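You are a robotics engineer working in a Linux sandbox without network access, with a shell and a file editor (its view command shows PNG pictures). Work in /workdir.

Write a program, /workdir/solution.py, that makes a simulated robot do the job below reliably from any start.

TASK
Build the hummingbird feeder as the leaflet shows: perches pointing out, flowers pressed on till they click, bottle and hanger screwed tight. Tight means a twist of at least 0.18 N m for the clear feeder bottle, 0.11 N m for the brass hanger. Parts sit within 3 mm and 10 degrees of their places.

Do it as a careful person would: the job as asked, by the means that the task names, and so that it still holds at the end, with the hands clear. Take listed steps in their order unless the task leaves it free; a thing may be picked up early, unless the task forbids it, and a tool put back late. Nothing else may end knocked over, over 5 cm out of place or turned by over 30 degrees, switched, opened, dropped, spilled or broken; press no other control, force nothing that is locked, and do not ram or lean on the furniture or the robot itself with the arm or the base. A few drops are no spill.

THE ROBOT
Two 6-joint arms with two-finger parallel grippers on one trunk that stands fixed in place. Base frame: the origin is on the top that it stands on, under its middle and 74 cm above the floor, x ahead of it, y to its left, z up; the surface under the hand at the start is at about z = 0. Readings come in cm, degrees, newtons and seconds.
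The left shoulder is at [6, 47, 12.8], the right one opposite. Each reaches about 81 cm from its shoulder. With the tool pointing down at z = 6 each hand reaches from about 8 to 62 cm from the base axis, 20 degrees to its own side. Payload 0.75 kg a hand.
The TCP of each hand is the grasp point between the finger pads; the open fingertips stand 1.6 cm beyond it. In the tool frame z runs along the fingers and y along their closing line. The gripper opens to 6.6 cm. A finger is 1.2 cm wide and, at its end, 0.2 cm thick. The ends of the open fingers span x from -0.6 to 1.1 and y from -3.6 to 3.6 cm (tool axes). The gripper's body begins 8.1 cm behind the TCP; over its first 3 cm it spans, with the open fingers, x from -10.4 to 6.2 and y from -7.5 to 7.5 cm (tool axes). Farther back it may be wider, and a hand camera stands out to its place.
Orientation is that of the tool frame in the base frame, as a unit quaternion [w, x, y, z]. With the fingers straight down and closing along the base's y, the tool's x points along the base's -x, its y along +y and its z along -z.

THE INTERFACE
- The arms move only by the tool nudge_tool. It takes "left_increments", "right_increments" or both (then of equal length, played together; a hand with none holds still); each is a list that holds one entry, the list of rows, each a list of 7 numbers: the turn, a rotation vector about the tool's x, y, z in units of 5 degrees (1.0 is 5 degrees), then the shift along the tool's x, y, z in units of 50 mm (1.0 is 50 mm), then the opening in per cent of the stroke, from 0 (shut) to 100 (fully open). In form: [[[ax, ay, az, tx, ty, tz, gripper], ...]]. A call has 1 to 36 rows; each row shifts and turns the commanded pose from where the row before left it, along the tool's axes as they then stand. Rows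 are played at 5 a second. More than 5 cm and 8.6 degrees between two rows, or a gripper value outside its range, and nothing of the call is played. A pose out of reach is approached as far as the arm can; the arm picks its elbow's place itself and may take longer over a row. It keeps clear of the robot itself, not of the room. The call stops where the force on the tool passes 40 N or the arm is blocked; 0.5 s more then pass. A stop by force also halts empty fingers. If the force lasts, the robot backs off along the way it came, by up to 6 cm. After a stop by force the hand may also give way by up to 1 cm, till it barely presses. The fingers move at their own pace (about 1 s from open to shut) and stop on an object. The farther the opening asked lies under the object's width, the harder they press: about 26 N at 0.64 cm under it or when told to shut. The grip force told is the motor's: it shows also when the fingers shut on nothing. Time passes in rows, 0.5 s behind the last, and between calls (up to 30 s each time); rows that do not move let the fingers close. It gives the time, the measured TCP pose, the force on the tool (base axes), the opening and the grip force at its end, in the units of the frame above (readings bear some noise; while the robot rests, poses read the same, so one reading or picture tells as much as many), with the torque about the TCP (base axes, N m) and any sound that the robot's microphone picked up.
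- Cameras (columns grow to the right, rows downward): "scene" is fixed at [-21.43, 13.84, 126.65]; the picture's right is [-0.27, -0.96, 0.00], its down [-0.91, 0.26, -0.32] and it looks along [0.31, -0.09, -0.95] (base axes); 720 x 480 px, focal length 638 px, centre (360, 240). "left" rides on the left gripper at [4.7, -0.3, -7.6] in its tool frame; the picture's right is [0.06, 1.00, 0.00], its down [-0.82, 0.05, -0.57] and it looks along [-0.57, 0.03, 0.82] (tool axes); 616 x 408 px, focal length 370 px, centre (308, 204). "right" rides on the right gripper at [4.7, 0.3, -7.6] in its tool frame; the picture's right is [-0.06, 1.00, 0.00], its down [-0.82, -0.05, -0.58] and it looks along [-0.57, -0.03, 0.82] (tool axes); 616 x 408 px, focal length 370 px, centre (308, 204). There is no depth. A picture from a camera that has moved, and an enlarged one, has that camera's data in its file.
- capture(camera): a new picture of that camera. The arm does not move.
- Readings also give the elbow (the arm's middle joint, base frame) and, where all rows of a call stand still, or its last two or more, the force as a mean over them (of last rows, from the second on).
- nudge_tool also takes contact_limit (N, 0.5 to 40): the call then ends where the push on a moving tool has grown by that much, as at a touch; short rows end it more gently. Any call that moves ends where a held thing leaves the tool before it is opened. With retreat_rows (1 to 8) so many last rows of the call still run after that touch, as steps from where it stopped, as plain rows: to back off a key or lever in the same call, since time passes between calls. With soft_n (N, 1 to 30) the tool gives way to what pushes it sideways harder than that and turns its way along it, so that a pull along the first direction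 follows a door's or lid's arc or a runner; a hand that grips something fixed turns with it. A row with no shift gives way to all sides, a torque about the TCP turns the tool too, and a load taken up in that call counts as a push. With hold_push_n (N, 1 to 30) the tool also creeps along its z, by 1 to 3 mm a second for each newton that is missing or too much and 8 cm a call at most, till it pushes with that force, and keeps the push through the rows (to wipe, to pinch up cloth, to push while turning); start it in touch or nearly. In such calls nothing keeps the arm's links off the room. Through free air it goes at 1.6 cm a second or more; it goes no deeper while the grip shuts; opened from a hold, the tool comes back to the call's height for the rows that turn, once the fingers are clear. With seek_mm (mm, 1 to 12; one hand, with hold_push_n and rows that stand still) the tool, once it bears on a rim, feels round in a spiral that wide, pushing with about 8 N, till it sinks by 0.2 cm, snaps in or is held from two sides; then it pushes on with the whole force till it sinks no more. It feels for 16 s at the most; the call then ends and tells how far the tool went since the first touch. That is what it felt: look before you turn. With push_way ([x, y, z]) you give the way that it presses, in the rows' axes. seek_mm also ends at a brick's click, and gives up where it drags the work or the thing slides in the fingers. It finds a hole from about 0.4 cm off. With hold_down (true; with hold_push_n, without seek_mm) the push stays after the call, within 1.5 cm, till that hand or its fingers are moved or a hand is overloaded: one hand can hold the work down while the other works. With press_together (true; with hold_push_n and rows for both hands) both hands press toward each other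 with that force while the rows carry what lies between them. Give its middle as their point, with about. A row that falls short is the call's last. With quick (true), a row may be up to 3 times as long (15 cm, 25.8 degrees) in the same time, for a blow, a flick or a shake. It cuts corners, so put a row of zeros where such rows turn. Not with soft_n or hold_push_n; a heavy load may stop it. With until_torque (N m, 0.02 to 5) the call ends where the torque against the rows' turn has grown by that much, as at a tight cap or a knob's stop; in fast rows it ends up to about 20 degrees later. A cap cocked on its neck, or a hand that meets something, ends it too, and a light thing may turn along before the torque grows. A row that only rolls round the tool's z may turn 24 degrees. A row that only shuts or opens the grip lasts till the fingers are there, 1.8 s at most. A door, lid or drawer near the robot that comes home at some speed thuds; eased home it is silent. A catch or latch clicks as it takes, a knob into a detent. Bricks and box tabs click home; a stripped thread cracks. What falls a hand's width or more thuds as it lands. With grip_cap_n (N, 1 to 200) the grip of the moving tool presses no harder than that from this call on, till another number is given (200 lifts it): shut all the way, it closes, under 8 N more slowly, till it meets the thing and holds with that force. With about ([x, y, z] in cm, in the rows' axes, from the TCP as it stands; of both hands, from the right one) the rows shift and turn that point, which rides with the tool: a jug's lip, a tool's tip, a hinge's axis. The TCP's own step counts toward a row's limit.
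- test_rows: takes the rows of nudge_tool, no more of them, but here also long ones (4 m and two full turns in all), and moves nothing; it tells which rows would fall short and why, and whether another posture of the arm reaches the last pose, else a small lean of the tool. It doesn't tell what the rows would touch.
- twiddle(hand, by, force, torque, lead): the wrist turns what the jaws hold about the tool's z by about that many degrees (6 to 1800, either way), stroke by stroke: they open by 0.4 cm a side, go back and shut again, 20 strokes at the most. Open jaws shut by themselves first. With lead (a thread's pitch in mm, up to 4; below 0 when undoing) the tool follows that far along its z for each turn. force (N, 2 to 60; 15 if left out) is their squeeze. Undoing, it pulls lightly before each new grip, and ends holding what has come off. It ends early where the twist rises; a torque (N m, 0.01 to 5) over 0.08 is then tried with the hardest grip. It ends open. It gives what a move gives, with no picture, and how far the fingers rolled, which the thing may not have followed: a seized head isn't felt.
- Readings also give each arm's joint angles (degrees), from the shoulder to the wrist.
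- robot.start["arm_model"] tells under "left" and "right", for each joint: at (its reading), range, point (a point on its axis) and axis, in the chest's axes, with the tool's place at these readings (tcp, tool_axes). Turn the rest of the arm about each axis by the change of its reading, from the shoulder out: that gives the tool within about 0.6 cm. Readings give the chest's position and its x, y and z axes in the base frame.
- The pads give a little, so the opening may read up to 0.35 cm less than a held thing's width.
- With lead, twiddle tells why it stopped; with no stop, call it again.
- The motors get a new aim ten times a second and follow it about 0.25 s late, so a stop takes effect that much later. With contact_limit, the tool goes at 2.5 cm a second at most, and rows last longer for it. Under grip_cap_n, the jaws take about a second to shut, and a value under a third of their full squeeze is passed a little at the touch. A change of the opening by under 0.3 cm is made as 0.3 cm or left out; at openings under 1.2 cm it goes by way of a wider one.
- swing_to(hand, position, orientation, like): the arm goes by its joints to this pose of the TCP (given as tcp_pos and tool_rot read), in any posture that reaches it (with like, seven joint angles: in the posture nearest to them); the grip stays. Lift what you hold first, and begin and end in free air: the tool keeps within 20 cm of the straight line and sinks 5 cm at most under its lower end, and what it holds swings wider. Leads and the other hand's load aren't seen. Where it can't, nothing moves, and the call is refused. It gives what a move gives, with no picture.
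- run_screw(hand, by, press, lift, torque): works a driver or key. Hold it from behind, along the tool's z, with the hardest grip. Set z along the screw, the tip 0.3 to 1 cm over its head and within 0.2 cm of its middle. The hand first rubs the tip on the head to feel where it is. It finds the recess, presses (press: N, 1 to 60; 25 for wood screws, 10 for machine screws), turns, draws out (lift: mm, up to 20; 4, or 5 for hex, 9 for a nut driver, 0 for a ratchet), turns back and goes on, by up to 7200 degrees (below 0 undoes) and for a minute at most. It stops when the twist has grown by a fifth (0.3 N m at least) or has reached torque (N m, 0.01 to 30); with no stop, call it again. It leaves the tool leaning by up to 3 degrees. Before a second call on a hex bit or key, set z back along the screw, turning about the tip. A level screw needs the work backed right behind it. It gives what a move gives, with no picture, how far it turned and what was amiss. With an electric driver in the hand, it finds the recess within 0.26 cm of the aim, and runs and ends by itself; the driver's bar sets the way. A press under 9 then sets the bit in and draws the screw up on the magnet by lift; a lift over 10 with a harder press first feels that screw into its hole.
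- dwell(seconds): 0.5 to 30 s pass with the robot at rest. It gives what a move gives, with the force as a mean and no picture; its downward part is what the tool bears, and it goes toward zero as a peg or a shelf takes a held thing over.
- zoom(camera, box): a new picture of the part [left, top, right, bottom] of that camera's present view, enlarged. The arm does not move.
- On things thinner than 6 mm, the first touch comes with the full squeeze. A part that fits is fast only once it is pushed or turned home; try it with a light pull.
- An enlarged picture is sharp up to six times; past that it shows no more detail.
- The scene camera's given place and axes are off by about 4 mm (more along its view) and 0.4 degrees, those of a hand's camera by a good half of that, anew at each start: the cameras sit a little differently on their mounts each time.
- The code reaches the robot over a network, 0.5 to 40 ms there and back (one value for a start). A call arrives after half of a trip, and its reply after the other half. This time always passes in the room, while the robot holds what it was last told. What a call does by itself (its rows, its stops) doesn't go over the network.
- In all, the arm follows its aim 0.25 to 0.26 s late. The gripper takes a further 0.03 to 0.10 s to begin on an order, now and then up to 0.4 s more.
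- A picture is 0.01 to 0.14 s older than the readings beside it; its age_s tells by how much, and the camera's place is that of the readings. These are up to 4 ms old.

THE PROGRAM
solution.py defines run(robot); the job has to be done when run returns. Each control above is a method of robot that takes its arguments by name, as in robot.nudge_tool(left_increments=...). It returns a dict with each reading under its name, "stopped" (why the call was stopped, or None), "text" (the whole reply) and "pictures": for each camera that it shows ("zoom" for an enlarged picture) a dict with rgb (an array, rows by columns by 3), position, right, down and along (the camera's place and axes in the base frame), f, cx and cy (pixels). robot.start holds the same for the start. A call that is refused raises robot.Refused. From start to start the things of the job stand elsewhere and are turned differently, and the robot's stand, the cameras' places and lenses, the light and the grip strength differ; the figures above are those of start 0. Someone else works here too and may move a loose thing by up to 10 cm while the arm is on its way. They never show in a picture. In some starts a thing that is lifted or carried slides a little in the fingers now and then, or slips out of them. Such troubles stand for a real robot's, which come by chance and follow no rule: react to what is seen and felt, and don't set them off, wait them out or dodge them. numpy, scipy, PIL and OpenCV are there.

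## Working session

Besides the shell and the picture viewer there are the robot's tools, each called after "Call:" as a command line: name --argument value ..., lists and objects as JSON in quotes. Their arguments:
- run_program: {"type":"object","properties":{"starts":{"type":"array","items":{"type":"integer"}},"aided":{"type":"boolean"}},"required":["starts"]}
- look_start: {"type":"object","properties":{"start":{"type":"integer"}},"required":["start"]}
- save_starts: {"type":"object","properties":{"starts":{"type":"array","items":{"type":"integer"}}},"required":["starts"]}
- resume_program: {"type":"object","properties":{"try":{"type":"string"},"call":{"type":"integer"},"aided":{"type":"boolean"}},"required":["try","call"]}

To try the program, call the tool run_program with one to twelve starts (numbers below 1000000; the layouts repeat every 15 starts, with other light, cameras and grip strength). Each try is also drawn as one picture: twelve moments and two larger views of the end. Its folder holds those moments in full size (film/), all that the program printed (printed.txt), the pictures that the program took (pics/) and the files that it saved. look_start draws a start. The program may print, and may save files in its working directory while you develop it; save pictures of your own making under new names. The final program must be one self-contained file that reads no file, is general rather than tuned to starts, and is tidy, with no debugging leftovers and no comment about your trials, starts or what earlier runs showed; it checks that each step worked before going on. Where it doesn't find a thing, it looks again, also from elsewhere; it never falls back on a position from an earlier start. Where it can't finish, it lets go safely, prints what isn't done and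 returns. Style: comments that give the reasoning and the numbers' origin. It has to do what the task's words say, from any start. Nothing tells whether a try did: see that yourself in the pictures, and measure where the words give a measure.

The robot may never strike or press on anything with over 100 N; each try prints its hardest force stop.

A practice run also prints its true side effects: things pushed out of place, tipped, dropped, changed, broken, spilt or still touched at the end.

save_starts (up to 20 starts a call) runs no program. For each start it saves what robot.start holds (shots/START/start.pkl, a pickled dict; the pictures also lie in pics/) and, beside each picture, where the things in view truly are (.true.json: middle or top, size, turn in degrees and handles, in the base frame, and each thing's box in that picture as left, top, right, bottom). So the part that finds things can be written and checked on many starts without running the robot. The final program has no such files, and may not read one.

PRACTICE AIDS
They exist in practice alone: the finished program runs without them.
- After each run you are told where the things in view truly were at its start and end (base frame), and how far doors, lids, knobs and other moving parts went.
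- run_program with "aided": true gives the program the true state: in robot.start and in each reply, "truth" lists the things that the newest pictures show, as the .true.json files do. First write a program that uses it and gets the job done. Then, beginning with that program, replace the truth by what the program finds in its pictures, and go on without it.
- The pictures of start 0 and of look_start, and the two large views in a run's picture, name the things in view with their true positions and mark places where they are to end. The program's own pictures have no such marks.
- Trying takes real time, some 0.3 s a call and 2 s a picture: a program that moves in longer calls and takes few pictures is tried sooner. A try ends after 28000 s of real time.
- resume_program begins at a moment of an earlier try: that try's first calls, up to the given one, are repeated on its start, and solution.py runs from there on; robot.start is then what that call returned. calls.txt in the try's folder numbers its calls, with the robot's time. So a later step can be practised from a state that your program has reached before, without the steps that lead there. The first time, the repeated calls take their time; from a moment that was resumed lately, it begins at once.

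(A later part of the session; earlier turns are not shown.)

```bash
cd /workdir; wc -l src/*.py; cat dev/mk.sh; cat src/a_geom.py src/b_vision.py
```

```text
   79 src/a_geom.py
  261 src/b_vision.py
  107 src/c_parts.py
  221 src/d_arm.py
   25 src/e_calib.py
  156 src/f_room.py
  188 src/g_find.py
  462 src/h_hands.py
  341 src/i_job.py
 1840 total
#!/bin/sh
# dev build (with tracing): dev/mk.sh [extra.py]; final build: dev/mk.sh final
cd /workdir
if [ "$1" = final ]; then cat src/[a-z]_*.py > solution.py; else cat src/[a-z]_*.py "$@" dev/trace.py > solution.py; fi
python3 -c "import solution"
from collections import namedtuple
from contextlib import suppress
from copy import copy
from itertools import product

import cv2
import numpy as np
from scipy.optimize import least_squares
from scipy.spatial import ConvexHull
from scipy.spatial.transform import Rotation

DEG = np.pi / 180
EX, EY, EZ = np.eye(3)


# ----------------------------------------------------------------------------
# Poses: 4 x 4 matrices, lengths in cm, angles in radians unless marked.
# ----------------------------------------------------------------------------

def rot(vector):
    return cv2.Rodrigues(np.asarray(vector, float))[0]


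def rotvec(matrix):
    return Rotation.from_matrix(matrix).as_rotvec()


def pose(position=(0, 0, 0), axes=None):
    out = np.eye(4)
    out[:3, 3] = position
    if axes is not None:
        out[:3, :3] = axes
    return out


def upright(x, y, z=0.0, yaw=0.0):
    return pose((x, y, z), rot((0, 0, yaw)))


def inv(frame):
    return pose(-frame[:3, :3].T @ frame[:3, 3], frame[:3, :3].T)


def apply(frame, points):
    return np.asarray(points) @ frame[:3, :3].T + frame[:3, 3]


def step(change):
    """The pose for a small change (shift, turn); offset() is its inverse."""
    return pose(change[:3], rot(change[3:]))


def offset(start, end):
    change = inv(start) @ end
    return np.r_[change[:3, 3], rotvec(change[:3, :3])]


def yaw_of(frame):
    return np.arctan2(frame[1, 0], frame[0, 0])


def flat(frame, height=0.0):
    return upright(*frame[:2, 3], height, yaw_of(frame))


def tilt_of(frame):
    return np.arccos(np.clip(frame[2, 2], -1, 1))


def wrap(angle, period=2 * np.pi):
    return (angle + period / 2) % period - period / 2


def heading(angle):
    return np.array([np.cos(angle), np.sin(angle), 0.0])


def norm(vector):
    return np.linalg.norm(vector, axis=-1)


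# ----------------------------------------------------------------------------
# Seeing: a part is a set of convex solids whose edges are fitted to a picture.
# ----------------------------------------------------------------------------

NOTHING, RED, GREEN, YELLOW, DARK, WHITE, BRASS, HOLE, CLEAR, WOOD = range(10)


class Solid:
    """The convex hull of some points. With creases, its inner edges count too."""

    def __init__(self, points, colour, creases=False, edges=True):
        self.points, self.colour = np.asarray(points, float), colour
        hull = ConvexHull(self.points)
        _, first, face = np.unique(hull.equations.round(4) + 0.0, axis=0,
                                   return_index=True, return_inverse=True)
        self.planes, face = hull.equations[first], face.ravel()
        self.edges = np.array([
            [*np.delete(corners, k), face[i], face[j]]
            for i, corners in enumerate(hull.simplices) if edges
            for k, j in enumerate(hull.neighbors[i]) if j > i and face[i] != face[j]],
            int).reshape(-1, 4)
        normals = self.planes[self.edges[:, 2:], :3]
        self.sharp = creases & ((normals[:, 0] * normals[:, 1]).sum(1) < 0.5)
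        self.middle = self.points.mean(0)
        self.radius = norm(self.points - self.middle).max()

    def moved(self, frame):
        out = copy(self)
        out.points, out.middle, out.planes = apply(frame, self.points), apply(frame, self.middle), self.planes @ inv(frame)
        return out

    def entry(self, eye, rays):
        """At what multiple of each ray from the eye it enters the solid (inf: never)."""
        out = np.full(len(rays), np.inf)
        near = norm(np.cross(rays, self.middle - eye)) < self.radius * norm(rays)
        if near.any():
            slope = rays[near] @ self.planes[:, :3].T
            slope[slope == 0] = 1e-12
            reach = -(self.planes[:, :3] @ eye + self.planes[:, 3]) / slope
            enter = np.where(slope < 0, reach, 0).max(1)
            leave = np.where(slope > 0, reach, np.inf).min(1)
            out[near] = np.where(enter < leave, enter, np.inf)
        return out


def block(xs, ys, zs, frame=np.eye(4)):
    return apply(frame, [(x, y, z) for x in xs for y in ys for z in zs])


def lathe(profile, sides=24, frame=np.eye(4)):
    """The points of a turned shape, from its (radius, height) profile."""
    turn = np.arange(sides) * 2 * np.pi / sides
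    return apply(frame, np.vstack([np.c_[r * np.cos(turn), r * np.sin(turn), np.full(sides, z)]
                                   for r, z in profile]))


def cast(bodies, rays):
    """Depth multiple and colour of what rays from the camera meet first among (solids, pose)."""
    depth, colour = np.full(len(rays), np.inf), np.full(len(rays), NOTHING)
    for solids, frame in bodies:
        eye, local = inv(frame)[:3, 3], rays @ frame[:3, :3]
        for solid in solids:
            entry = solid.entry(eye, local)
            colour[entry < depth] = solid.colour
            depth = np.minimum(depth, entry)
    return depth, colour


def ramp(value, low, high):
    return np.clip((value - low) / (high - low), 0, 1)


def likeness(rgb, colour):
    """How much white-balanced pixels look like a colour, from 0 to 1.

    Ratios are used, so that shade matters little. After balancing, the wooden
    top has green / red = 0.83 and blue / red = 0.45; in deep shade 0.7 and 0.3.
    """
    r, g, b = np.moveaxis(rgb + 2.0, -1, 0)
    top = np.maximum(r, g)
    if colour == RED:  # a sheen makes it pink, but green and blue stay alike
        return ramp((r - g) / (np.abs(g - b) + 0.12 * r + 6), 0.9, 1.7) * ramp(r, 22, 36)
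    if colour == GREEN:  # between the fingers it may be all but black
        return np.maximum(ramp(g / r, 0.88, 1.1) * ramp(g / b, 1.25, 1.6), 0.6 * ramp(top, 36, 22))
    if colour in (YELLOW, BRASS):
        return ramp(b / r, 0.3, 0.12) * ramp(g / r, 0.33, 0.48) * ramp(g / r, 1.1, 1.0) * ramp(r, 45, 75)
    if colour == DARK:
        return ramp(top, 75, 45)
    if colour == WHITE:
        return ramp(b / top, 0.58, 0.72) * ramp(g / r, 0.75, 0.85) * ramp(top, 70, 110)
    return np.ones_like(r)


def told_camera(picture):
    axes = np.column_stack([picture["right"], picture["down"], picture["along"]])
    return pose(picture["position"], Rotation.from_matrix(axes).as_matrix())


class View:
    """A picture from a hand's camera, with its pinhole model and the arm's state."""

    def __init__(self, picture, arm):
        self.rgb = picture["rgb"].astype(np.float32) * np.float32(arm.gain)
        self.height, self.width = self.rgb.shape[:2]
        self.f, self.centre = picture["f"], np.array([picture["cx"], picture["cy"]]) - 0.5
        self.arm, self.likes = arm, {}
        self.joints = arm.inverse(told_camera(picture) @ inv(arm.told_mount))
        self.fingers = (fingers(arm.width), inv(arm.mount))
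        self.load = [(MODEL[arm.load.kind], inv(arm.mount) @ arm.load.frame)] if arm.load else []
        self.free = self.beside([self.fingers, *self.load])

    def beside(self, bodies):
        """A mask of the pixels that lie at least 7 px off these (solids, pose in the camera)."""
        mask = np.ones((self.height, self.width), np.uint8)
        for solids, frame in bodies:
            for solid in solids:
                corners = np.clip(self.project(apply(frame, solid.points)), -2e4, 2e4)
                cv2.fillConvexPoly(mask, cv2.convexHull(corners.astype(np.int32)), 0)
        return cv2.erode(mask, np.ones((15, 15), np.uint8))

    @property
    def camera(self):
        """Where the camera truly was, by the newest calibration."""
        return self.arm.forward(self.joints + self.arm.slip) @ self.arm.mount

    def like(self, colour):
        if colour not in self.likes:
            self.likes[colour] = likeness(cv2.blur(self.rgb, (3, 3)), colour)
        return self.likes[colour]

    def project(self, points):
        return self.centre + self.f * points[..., :2] / np.maximum(points[..., 2:], 1e-3)

    def rays(self, pixels):
        pixels = np.asarray(pixels, float)
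        return np.concatenate([(pixels - self.centre) / self.f, np.ones_like(pixels[..., :1])], -1)

    def inside(self, pixels, margin=0):
        return ((pixels >= margin) & (pixels <= [self.width - 1 - margin, self.height - 1 - margin])).all(-1)

    def sample(self, pixels):
        flat = pixels.reshape(len(pixels), -1, 2).astype(np.float32)
        return cv2.remap(self.rgb, flat[..., 0], flat[..., 1], cv2.INTER_LINEAR,
                         borderMode=cv2.BORDER_REPLICATE).reshape(*pixels.shape[:-1], 3)


class Outline:
    """Points on those edges of a posed part that a view ought to show."""

    def __init__(self, view, solids, frame, others=(), spacing=4.0):
        eye = inv(frame)[:3, 3]
        ends, sides, inner, colour, source = [], [], [], [], []
        for index, solid in enumerate(solids):
            facing = (solid.planes[:, :3] @ eye + solid.planes[:, 3] > 0)[solid.edges[:, 2:]]
            crease = facing.all(1) & solid.sharp
            shown = crease | (facing.sum(1) == 1)
            ends.append(solid.points[solid.edges[shown, :2]])
            inner.append(crease[shown])
            sides.append(np.tile(solid.middle, (shown.sum(), 1)))
            colour.append(np.full(shown.sum(), solid.colour))
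            source.append(np.c_[np.full(shown.sum(), index), solid.edges[shown, :2]])
        ends, sides, inner, colour, source = map(np.concatenate, (ends, sides, inner, colour, source))
        seen = apply(frame, ends)
        run = np.diff(view.project(seen), axis=1)[:, 0]
        length = norm(run) * (seen[..., 2].min(1) > 1.0)
        count = np.minimum(np.ceil(length / spacing), 150).astype(int)
        edge = np.repeat(np.arange(len(ends)), count)
        part = (np.arange(len(edge)) - (np.cumsum(count) - count)[edge] + 0.5) / count[edge]
        points = ends[edge, 0] + part[:, None] * (ends[edge, 1] - ends[edge, 0])
        seen = apply(frame, points)
        pixels = view.project(seen)
        normals = run[edge] @ np.array([[0.0, 1.0], [-1.0, 0.0]]) / length[edge, None]
        normals *= np.sign(((pixels - view.project(apply(frame, sides[edge]))) * normals).sum(1) + 1e-9)[:, None]

        # An edge counts if the rays just beside it get as far as it does, and
        # if it is more than a seam where one solid runs into its neighbour.
        keep = np.flatnonzero(view.inside(pixels, 3))
        bodies = [(solids, frame), *others]
        depth, behind = cast(bodies, view.rays(pixels[keep] + 0.6 * normals[keep]))
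        gap = depth - seen[keep, 2]
        differs = np.where(behind == WHITE, YELLOW, behind) != colour[edge[keep]]  # a flower's heart is flush
        good = np.where(inner[edge[keep]], gap > -0.12, gap > np.where(differs, -0.12, 0.25))
        if others:
            for side in (-2.5, 2.5):
                depth = cast(others, view.rays(pixels[keep] + side * normals[keep]))[0]
                good &= depth > seen[keep, 2]
        keep, edge = keep[good], edge[keep[good]]
        self.points, self.pixels, self.normals = points[keep], pixels[keep], normals[keep]
        self.colour, self.faint = colour[edge], inner[edge] | ~differs[good]
        self.weight = np.minimum(length[edge] / count[edge] / spacing, 1) * np.where(self.faint, 0.35, 1)
        self.source, self.part = source[edge], part[keep]

    def match(self, view, reach):
        """How far along its normal (px) the picture shows each point's edge, and how surely."""
        if not len(self.points):
            return np.zeros(0), np.zeros(0)
        half, pad = int(2 * reach), 5  # in steps of half a pixel
        along = np.arange(-half - pad, half + pad + 1) / 2
        line = self.pixels[:, None] + along[:, None] * self.normals[:, None]
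        beside = self.normals[:, None, ::-1] * (1, -1)
        rgb = (view.sample(line - beside) + view.sample(line) + view.sample(line + beside)) / 3
        slope = norm(rgb[:, 2:] - rgb[:, :-2])[:, pad - 2:2 - pad]
        peak = (slope[:, 1:-1] >= slope[:, :-2]) & (slope[:, 1:-1] > slope[:, 2:])
        before, after = rgb[:, pad - 4:-pad - 4], rgb[:, pad + 4:4 - pad]
        score = np.zeros(peak.shape)
        for colour in np.unique(self.colour):
            rows = self.colour == colour
            within, beyond = likeness(before[rows], colour), likeness(after[rows], colour)
            if colour == HOLE:  # mostly dark, but the table may shine through
                contrast = (after[rows].max(-1) + 5) / (before[rows].max(-1) + 5)
                border = ramp(contrast, 1.15, 1.5) + 0.6 * ramp(contrast, 0.6, 0.4)
            else:
                border = np.where(self.faint[rows, None] | (colour in (CLEAR, WOOD)), beyond, ramp(within - beyond, 0.1, 0.6))
            score[rows] = within * border
        strength = slope[:, 1:-1] / (slope[:, 1:-1] + 6 + 0.04 * (before + after).max(-1))
        score *= peak * strength * view.inside(line[:, pad:-pad], 1)
        best = (score * np.exp(-0.5 * (along[pad:-pad] / (0.8 * reach)) ** 2)).argmax(1)
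        rows = np.arange(len(best))
        a, b, c = (slope[rows, best + k] for k in range(3))
        shift = along[pad + best] + 0.25 * np.clip((a - c) / np.minimum(a - 2 * b + c, -1e-6), -1, 1)
        return shift, ramp(score[rows, best], 0.12, 0.45)

    def jacobian(self, view, frame):
        """Pixels along the normals for a small change of the part's pose, in its own axes."""
        seen = apply(frame, self.points)
        pull = np.c_[self.normals, -(self.normals * seen[:, :2]).sum(1) / seen[:, 2]]
        pull = (pull * view.f / seen[:, 2:]) @ frame[:3, :3]
        return np.c_[pull, np.cross(self.points, pull)]


class Fit:
    """A part's pose in a view: starts at a guess that is good to the given spread.

    The spread is six deviations, in the part's own axes.
    quality is the share of its strong edges that the picture shows in place.
    """

    # Neighbouring edge points err together, so each counts as one of 1.5 px.
    NOISE = 1.5

    def __init__(self, view, solids, guess, spread, others=(), reaches=(12, 8, 5, 3, 2.5)):
        prior = np.diag(spread ** -2.0)
        self.frame, self.quality = guess, 0.0
        for reach in reaches:
            outline = Outline(view, solids, self.frame, others, 4.0 if reach < 6 else 6.0)
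            if outline.weight.sum() < 4:
                return
            shift, sure = outline.match(view, reach)
            jacobian, drift = outline.jacobian(view, self.frame), offset(guess, self.frame)
            change = np.zeros(6)
            for scale in np.array([1, 0.6, 0.4, 0.28, 0.22, 0.22]) * reach:
                miss = shift - jacobian @ change
                weight = outline.weight * sure / (1 + (miss / scale) ** 2) ** 2 / self.NOISE ** 2
                info = jacobian.T @ (weight[:, None] * jacobian) + prior
                change = np.linalg.solve(info, jacobian.T @ (weight * shift) - prior @ drift)
            self.frame = self.frame @ step(change)
        strong = outline.weight * np.where(outline.faint, 0.3, 1)
        self.quality = (strong * sure * (np.abs(shift - jacobian @ change) < 1.2)).sum() / strong.sum()
        self.covariance = np.linalg.inv(info)
```

```bash
cd /workdir; cat src/c_parts.py src/d_arm.py
```

```text
# ----------------------------------------------------------------------------
# The parts. Sizes were measured in enlarged pictures; each origin is on the
# part's own axis, at its underside.
# ----------------------------------------------------------------------------

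FIFTH = 72 * DEG
DECK_Z, NECK_Z = 2.2, 4.0                  # the base's flat top, and its neck's
PEG_R, PEG_Z, TAB_Z = 7.3, 2.2, 0.78       # square pegs, on tabs round the rim
NIPPLE_R, NIPPLE_Z = 4.6, 3.2
STUD_Z, LID_Z = 14.2, 11.1                 # on the bottle
RIDGE_Z = 1.8                              # of the gasket's rest
LEAN = 30 * DEG                            # of the leaflet, an A3 sheet on a stand
BOTTLE_Z = DECK_Z + 0.4                    # on the gasket

# Each part's seats on the base, and the height of the tip that it goes over.
# The leaflet draws each flower with a petal 18 degrees off its peg's line.
SEATS = dict(perch=([upright(*PEG_R * heading(k * FIFTH)[:2], TAB_Z, k * FIFTH) for k in range(5)], PEG_Z),
             flower=([upright(*NIPPLE_R * heading(k * FIFTH)[:2], DECK_Z, 18 * DEG) for k in range(5)], NIPPLE_Z),
             gasket=([upright(0, 0, DECK_Z)], NECK_Z), bottle=([upright(0, 0, BOTTLE_Z)], NECK_Z),
             cup=([upright(0, 0, BOTTLE_Z + LID_Z + 0.1)], BOTTLE_Z + STUD_Z),
             hanger=([upright(0, 0, BOTTLE_Z + LID_Z + 2.1)], BOTTLE_Z + STUD_Z))


def spot(radius, z, frame=np.eye(4), sides=16):
    """A hole, seen as a dark disc on the face that it opens into."""
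    return Solid(lathe([(radius, z), (radius, z + 0.01)], sides, frame), HOLE)


def make_base():
    solids = [Solid(lathe([(5.7, 0.05), (6.2, 0.49), (6.2, 1.97), (5.98, DECK_Z)], 72), RED),
              Solid(lathe([(1.11, DECK_Z), (1.11, 3.6), (0.76, NECK_Z)]), RED),
              spot(0.74, NECK_Z, sides=24)]
    for k in range(5):
        ray = upright(0, 0, 0, k * FIFTH)
        nipple = ray @ pose((NIPPLE_R, 0, 0))
        solids += [Solid(block((5.9, 8.28), (-0.88, 0.88), (0.06, TAB_Z - 0.02), ray), RED),
                   Solid(block((PEG_R - 0.35, PEG_R + 0.35), (-0.35, 0.35), (TAB_Z - 0.02, PEG_Z), ray), RED, True),
                   Solid(lathe([(0.345, DECK_Z), (0.345, 3.0), (0.16, NIPPLE_Z)], 12, nipple), RED),
                   spot(0.148, NIPPLE_Z, nipple, 12)]
    return solids


def make_perch():
    """The stem runs along x, from the square sleeve to the bar."""
    bar = [(0.355 * np.cos(a), end * (1.77 + 0.355 * np.sin(a))) for end in (-1, 1) for a in (0, 0.5, 1, 1.4)]
    return [Solid(block((-0.785, 0.785), (-0.785, 0.785), (0, 1.56)), GREEN, True),
            Solid(block((-0.39, 0.39), (-0.39, 0.39), (1.56, 1.57)), HOLE),
            Solid(block((0.78, 3.12), (-0.335, 0.335), (0.07, 0.54)), GREEN),
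            Solid(lathe(bar, 12, pose((3.12, 0, 0.39), rot((np.pi / 2, 0, 0)))), GREEN)]


def make_flower():
    """One petal lies along x."""
    petal = [(0.573 * np.cos(a), 1.45 + 0.23 * np.sin(a)) for a in (-0.9, -0.35, 0.1, 0.5, 1)]
    return [Solid(lathe([(0.95, 0), (0.95, 1.35)]), YELLOW),
            Solid(lathe([(0.6, 1.35), (0.6, 1.53)], 10), WHITE, edges=False), spot(0.143, 1.53, sides=12),
            *(Solid(lathe(petal, 16, pose(0.806 * heading(k * FIFTH))), YELLOW) for k in range(5))]


def make_hanger():
    """The ring stands in the x-z plane."""
    tube = lathe([(0.22, 0)], 6, pose((1.124, 0, 0)))
    cuts = [apply(pose((0, 0, 2.85), rot((0, k * 30 * DEG, 0))), tube) for k in range(13)]
    return [Solid(lathe([(1.22, 0), (1.22, 1.44), (0.3, 1.8)]), BRASS),
            *(Solid(np.vstack(cuts[k:k + 2]), BRASS) for k in range(12))]


def make_gasket():
    sector = [(1.2, 0), (1.9, 0), (1.2, 0.39), (1.9, 0.39)]
    cuts = [np.array([(*(r * heading(k * 15 * DEG))[:2], z) for r, z in sector]) for k in range(25)]
    return [Solid(np.vstack(cuts[k:k + 2]), DARK) for k in range(24)]


def make_rest():
    """The gasket lies across this wooden block's ridge, which runs along x."""
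    return [Solid(block((-3, 3), (-3, 3), (0, 0.8)), WOOD),
            Solid(block((-2.8, 2.8), (-0.5, 0.5), (0.8, RIDGE_Z)), CLEAR, True)]


def make_bottle():
    return [Solid(lathe([(2.07, 0), (2.07, 1.42)], 32), RED),
            Solid(lathe([(2.07, 1.42), (2.8, 3.2), (2.8, 10.2), (2.5, 10.55)], 48), CLEAR),
            Solid(lathe([(2.5, 10.55), (2.5, 11.04), (2.38, LID_Z)], 48), RED),
            Solid(lathe([(0.39, LID_Z), (0.39, 14.04), (0.23, STUD_Z)], 16), RED)]


def make_cup():
    return [Solid(lathe([(2.44, 0), (2.69, 0.21), (2.69, 2.0)], 48), RED),
            spot(2.4, 1.995, sides=48), spot(0.45, 2.0, sides=20)]


MODEL = dict(base=make_base(), perch=make_perch(), flower=make_flower(), gasket=make_gasket(),
             bottle=make_bottle(), cup=make_cup(), hanger=make_hanger(), rest=make_rest(),
             leaflet=[Solid(block((0, 0.5), (-21, 21), (0, 30), pose((0, 0, 0.8), rot((0, LEAN, 0)))), WHITE)])


def lowest(kind, frame):
    return min(apply(frame, solid.points)[:, 2].min() for solid in MODEL[kind])


def fingers(width):
    """The fingers in the tool's axes, as far as they hide things from the hand's camera."""
    cuts = [((-0.14, 0.83), (0, 0.25), 1.62), ((-2.6, 2.5), (0.67, 2.33), -5)]
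    return [Solid(points * (1, side, 1) + (0, side * width / 2, 0), DARK, edges=False) for side in (-1, 1)
            for points in (np.vstack([block(xs, ys, [z]) for xs, ys, z in cuts]), block((-2, 2), (0.9, 7), (-7, -3.6)))]


# ----------------------------------------------------------------------------
# An arm: its kinematics, and moves that make up for its soft, sticky joints.
# ----------------------------------------------------------------------------

DOWN = np.diag([-1.0, 1.0, -1.0])
STROKE = 6.6
STIFFNESS = np.array([65, 400, 320, 16, 56, 7])     # N m / rad, from pressing on the table
SCATTER = np.array([0.07, 0.14, 0.2, 0.1, 0.15, 0.12]) * DEG  # of a joint that repeats a move


def hand_pose(position, yaw, pitch=0.0):
    """Fingers down, camera looking toward yaw; a pitch leans the hand that way too."""
    return pose(position, rot((0, 0, yaw)) @ DOWN @ rot((0, pitch, 0)))


def raised(frame, height):
    return pose((0, 0, height)) @ frame


def backed(tool, distance):
    return tool @ pose((0, 0, -distance))


def unit_pose(position, quaternion):
    return pose(position, Rotation.from_quat(np.roll(quaternion, -1)).as_matrix())


class Arm:
    """Poses are true ones: the readings, put right by the calibration (slip, mount)."""

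    def __init__(self, robot, side):
        self.robot, self.side = robot, side
        model, chest = robot.start["arm_model"][side], robot.start["chest position"]
        self.shoulder, elbow, wrist = np.array(model["point"])[[1, 3, 5]] + chest
        tcp = np.add(model["tcp"], chest)
        self.upper, self.fore, self.length = norm(np.diff([self.shoulder, elbow, wrist, tcp], axis=0))
        ahead = heading(np.arctan2(*(wrist - self.shoulder)[1::-1])) @ (elbow - self.shoulder)
        self.kink = np.arcsin(ahead / self.upper) - model["at"][1] * DEG
        self.range = np.delete(model["range"], 2, axis=0).T * DEG
        # The camera's place on the tool as the robot states it, to one more digit.
        self.sign = np.sign(self.shoulder[1])
        self.told_mount = pose((4.7, -0.28 * self.sign, -7.585),
                               rot((0, 0, (90 - 3.43 * self.sign) * DEG)) @ rot((-35.1 * DEG, 0, 0)))
        self.slip, self.mount, self.gain = np.zeros(6), self.told_mount, np.ones(3)

        # A joint stops short of its command by a sag plus a friction band on the
        # side it came from. Both start at typical values and are learnt (Kalman).
        self.lag = np.array([[0, -0.75, 0, 0, 0, 0], [0.12, 0.7, 0.38, 0.17, 0.2, 0.2]]).T * DEG
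        self.lag_spread = np.tile(np.diag([0.5, 0.08]) ** 2 * DEG ** 2, (6, 1, 1))
        self.way, self.opening, self.push = np.zeros(6), STROKE, 0.0
        self.load = self.taken = None  # the held part, and its pose in the tool when it was taken
        self.first_width, self.clicked = 0.0, False  # of the fingers on that part; whether it has clicked
        self.read(robot.start)
        self.aim, self.goal = self.forward(self.joints + self.lag[:, 0]), self.hand

    def links(self, joints):
        """The elbow's place and the tool's pose."""
        waist, upper, fore = rot((0, 0, -joints[0])), joints[1] + self.kink, joints[1] + joints[2]
        elbow = self.shoulder + self.upper * waist @ (np.sin(upper), 0, np.cos(upper))
        forearm = waist @ rot((0, fore, 0))
        axes = forearm @ rot((0, 0, -joints[3])) @ rot((0, joints[4], 0)) @ rot((0, 0, -joints[5]))
        return elbow, pose(elbow + self.fore * forearm[:, 2] + self.length * axes[:, 2], axes)

    def forward(self, joints):
        return self.links(joints)[1]

    def inverse(self, tool):
        """The joints for a pose, elbow up; past its reach the arm comes out straight."""
        span = tool[:3, 3] - self.length * tool[:3, 2] - self.shoulder
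        bearing, slope = np.arctan2(span[1], span[0]), np.arctan2(norm(span[:2]), span[2])
        upper, fore = (np.arccos(np.clip((span @ span + a * a - b * b) / (2 * a * norm(span)), -1, 1))
                       for a, b in ((self.upper, self.fore), (self.fore, self.upper)))
        wrist = (rot((0, 0, bearing)) @ rot((0, slope + fore, 0))).T @ tool[:3, :3]
        return np.array([-bearing, slope - upper - self.kink, upper + fore + self.kink,
                         -np.arctan2(wrist[1, 2], wrist[0, 2]), np.arccos(np.clip(wrist[2, 2], -1, 1)),
                         -np.arctan2(wrist[2, 1], -wrist[2, 0])])

    def read(self, reply):
        self.reply, key = reply, self.side + "_"
        tool = unit_pose(reply[key + "tcp_pos"], reply[key + "tool_rot"])
        self.joints, self.width = self.inverse(tool), reply[key + "gripper_width"]
        # What the fingers put on a right-hand thread (N m): the last motor's torque less its friction.
        self.twist = -tool[:3, 2] @ reply[key + "moment"] - 0.03
        self.clicked |= "snap" in reply["text"]

    @property
    def hand(self):
        return self.forward(self.joints + self.slip)

    def look(self):
        view = View(self.robot.capture(camera=self.side)["pictures"][self.side], self)
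        self.joints = view.joints
        return view

    def split(self, tool):
        """Position, lean and yaw; the yaw is unwound so that the wrist's roll stays in range."""
        axis = np.cross(-EZ, tool[:3, 2])
        lean = axis / max(norm(axis), 1e-9) * np.arccos(np.clip(-tool[2, 2], -1, 1))
        joints = self.inverse(tool)
        yaw, near = yaw_of(rot(-lean) @ tool[:3, :3] @ DOWN), joints[5] - joints[0]
        return np.r_[tool[:3, 3], lean[:2], near + wrap(yaw - near)]

    def path(self, stops, pace):
        """Poses along straight lines through the stops, at most pace cm or 2 * pace degrees apart."""
        marks = np.array([self.split(stop) for stop in stops])
        legs = np.diff(marks, axis=0)
        cost = np.maximum(norm(legs[:, :3]), (norm(legs[:, 3:5]) + np.abs(legs[:, 5])) / DEG / 2) / pace
        ends = np.r_[0, np.cumsum(cost + 1e-9)]
        # The first and last rows are short, so that the soft joints don't swing.
        rows = int(np.ceil(ends[-1] + 1.3))
        size = np.minimum(np.minimum(np.arange(1, rows + 1) / 2, np.arange(rows, 0, -1) / 2.5), 1)
        along = np.cumsum(size) / size.sum() * ends[-1]
        return [pose(mark[:3], rot((*mark[3:5], 0)) @ rot((0, 0, mark[5])) @ DOWN)
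                for mark in np.column_stack([np.interp(along, ends, column) for column in marks.T])]

    def play(self, aims, **options):
        """Commands these poses of the reading, a row each. False if the robot ended it early."""
        rows, before = [], self.aim
        for aim in aims:
            change = offset(before, aim)
            limit = 23.5 if norm(change[:5]) < 1e-7 else 8.5  # a pure roll may be longer
            parts = int(max(norm(change[:3]) / 4.9, norm(change[3:]) / (limit * DEG))) + 1
            for k in range(parts):
                shift = rot(change[3:] * k / parts).T @ change[:3]
                rows.append([*(change[3:] / parts / (5 * DEG)).tolist(), *(shift / parts / 5).tolist(),
                             100 * self.opening / STROKE])
            before = aim
        self.aim = before
        for first in range(0, len(rows), 36):
            self.read(self.robot.nudge_tool(**{self.side + "_increments": [rows[first:first + 36]]}, **options))
            if self.reply["stopped"] or "out of reach" in self.reply["text"]:
                self.anchor()
                return False
        return True

    def anchor(self):
        """After a stop the robot's command starts anew from about where the tool is."""
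        self.aim, self.goal, self.way, self.push = self.forward(self.joints), self.hand, np.zeros(6), 0.0
        self.lag_spread[:, 0, 0] += (0.4 * DEG) ** 2

    def yielding(self, joints):
        """How far the joints' springs give for each newton that the tool pushes down."""
        height = self.forward(joints)[2, 3]
        lever = np.array([self.forward(joints + 1e-4 * axis)[2, 3] - height for axis in np.eye(6)]) / 1e-4
        return -lever / 100 / STIFFNESS

    def go(self, *stops, pace=3.5, **options):
        """Moves through free air, and learns from where the joints come to rest."""
        start = at = self.joints
        command, aims, travel = self.inverse(self.aim), [], np.zeros(6)
        for tool in self.path([self.hand, *stops], pace):
            wanted = self.inverse(tool) - self.slip
            # Turning a joint round costs more accuracy than a tiny step gains.
            moves = ((wanted - at) * self.way > 0) | (np.abs(wanted - at) > 0.25 * self.lag[:, 1])
            way = np.where(moves, np.sign(wanted - at), self.way)
            travel = np.where(way == self.way, travel, 0) + moves * np.abs(wanted - at)
            at, self.way = np.where(moves, wanted, at), way
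            command = np.where(moves, at + self.lag[:, 0] + way * self.lag[:, 1], command)
            aims.append(self.forward(command))
        self.goal, self.push = stops[-1], 0.0
        if not self.play(aims, **options):
            return False
        self.lag_spread[:, 0, 0] += (0.03 * DEG) ** 2 + (0.006 * norm((at - start)[:3])) ** 2
        for j in np.flatnonzero(travel > 0.2 * self.lag[:, 1]):
            seen, spread = np.array([1, self.way[j]]), self.lag_spread[j]
            gain = spread @ seen / (seen @ spread @ seen + SCATTER[j] ** 2)
            self.lag[j] += gain * (command[j] - self.joints[j] - seen @ self.lag[j])
            spread -= np.outer(gain, seen @ spread)
        return True

    def lean(self, push, *stops, pace=0.3, **options):
        """A move in touch: on from the last goal through the stops, then a straight push (N).

        The joints keep their present friction allowance, so that no jolt arises.
        """
        give = self.yielding(self.joints)
        lead = self.inverse(self.aim) - self.inverse(self.goal) - self.push * give
        joints = [self.inverse(tool) for tool in self.path([self.goal, *stops], pace)] if stops else []
        forces = [self.push] * len(joints)
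        if push != self.push or not stops:
            forces += [*np.linspace(self.push, push, int(abs(push - self.push) / 4) + 2)[1:], push, push]
        self.goal, self.push = (self.goal, *stops)[-1], push
        joints += [self.inverse(self.goal)] * (len(forces) - len(joints))
        return self.play([self.forward(q + lead + force * give) for q, force in zip(joints, forces)], **options)

    def approach(self, target, tolerance=0.07, tries=4, away=raised):
        """Comes down on a pose with a run-up in every joint, so that friction acts one way.

        What it misses by (cm, the height counted half) corrects the next try.
        """
        wanted = self.inverse(target) - self.slip
        run = self.inverse(away(target, 1)) - self.slip - wanted
        way = np.where(np.abs(run) < 0.15 * DEG, 1, -np.sign(run))
        run = -way * np.maximum(np.abs(run), 2 * self.lag[:, 1] + 0.1 * DEG)
        for attempt in range(tries):
            command = wanted + self.lag[:, 0] + way * self.lag[:, 1]
            self.goal, self.way, self.push = target, way, 0.0
            if not self.play([self.forward(command + share * run) for share in (1.6, 1.6, 1, 0.5, 0.15, 0)]):
                return False
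            self.lag[:, 0] += (wanted - self.joints) * (0.9 if attempt == 0 else 0.6)
            if norm((self.hand[:3, 3] - target[:3, 3]) * (1, 1, 0.5)) < tolerance:
                break
        return True

    def roll(self, angle, pace=20 * DEG, **options):
        """Turns the last joint alone; a positive angle tightens a right-hand thread."""
        rows = int(np.ceil(abs(angle) / pace))
        self.goal = self.goal @ upright(0, 0, 0, angle)
        return self.play([self.aim @ upright(0, 0, 0, angle * (k + 1) / rows) for k in range(rows)], **options)

    def relax(self):
        """Stops pushing, and stays where the hand is."""
        start, end = self.inverse(self.aim), self.joints + self.lag[:, 0]
        self.goal, self.way, self.push = self.hand, np.zeros(6), 0.0
        self.play([self.forward(start + share * (end - start)) for share in (0.5, 1)])

    def grip(self, opening):
        self.opening = opening
        self.play([self.aim])
```

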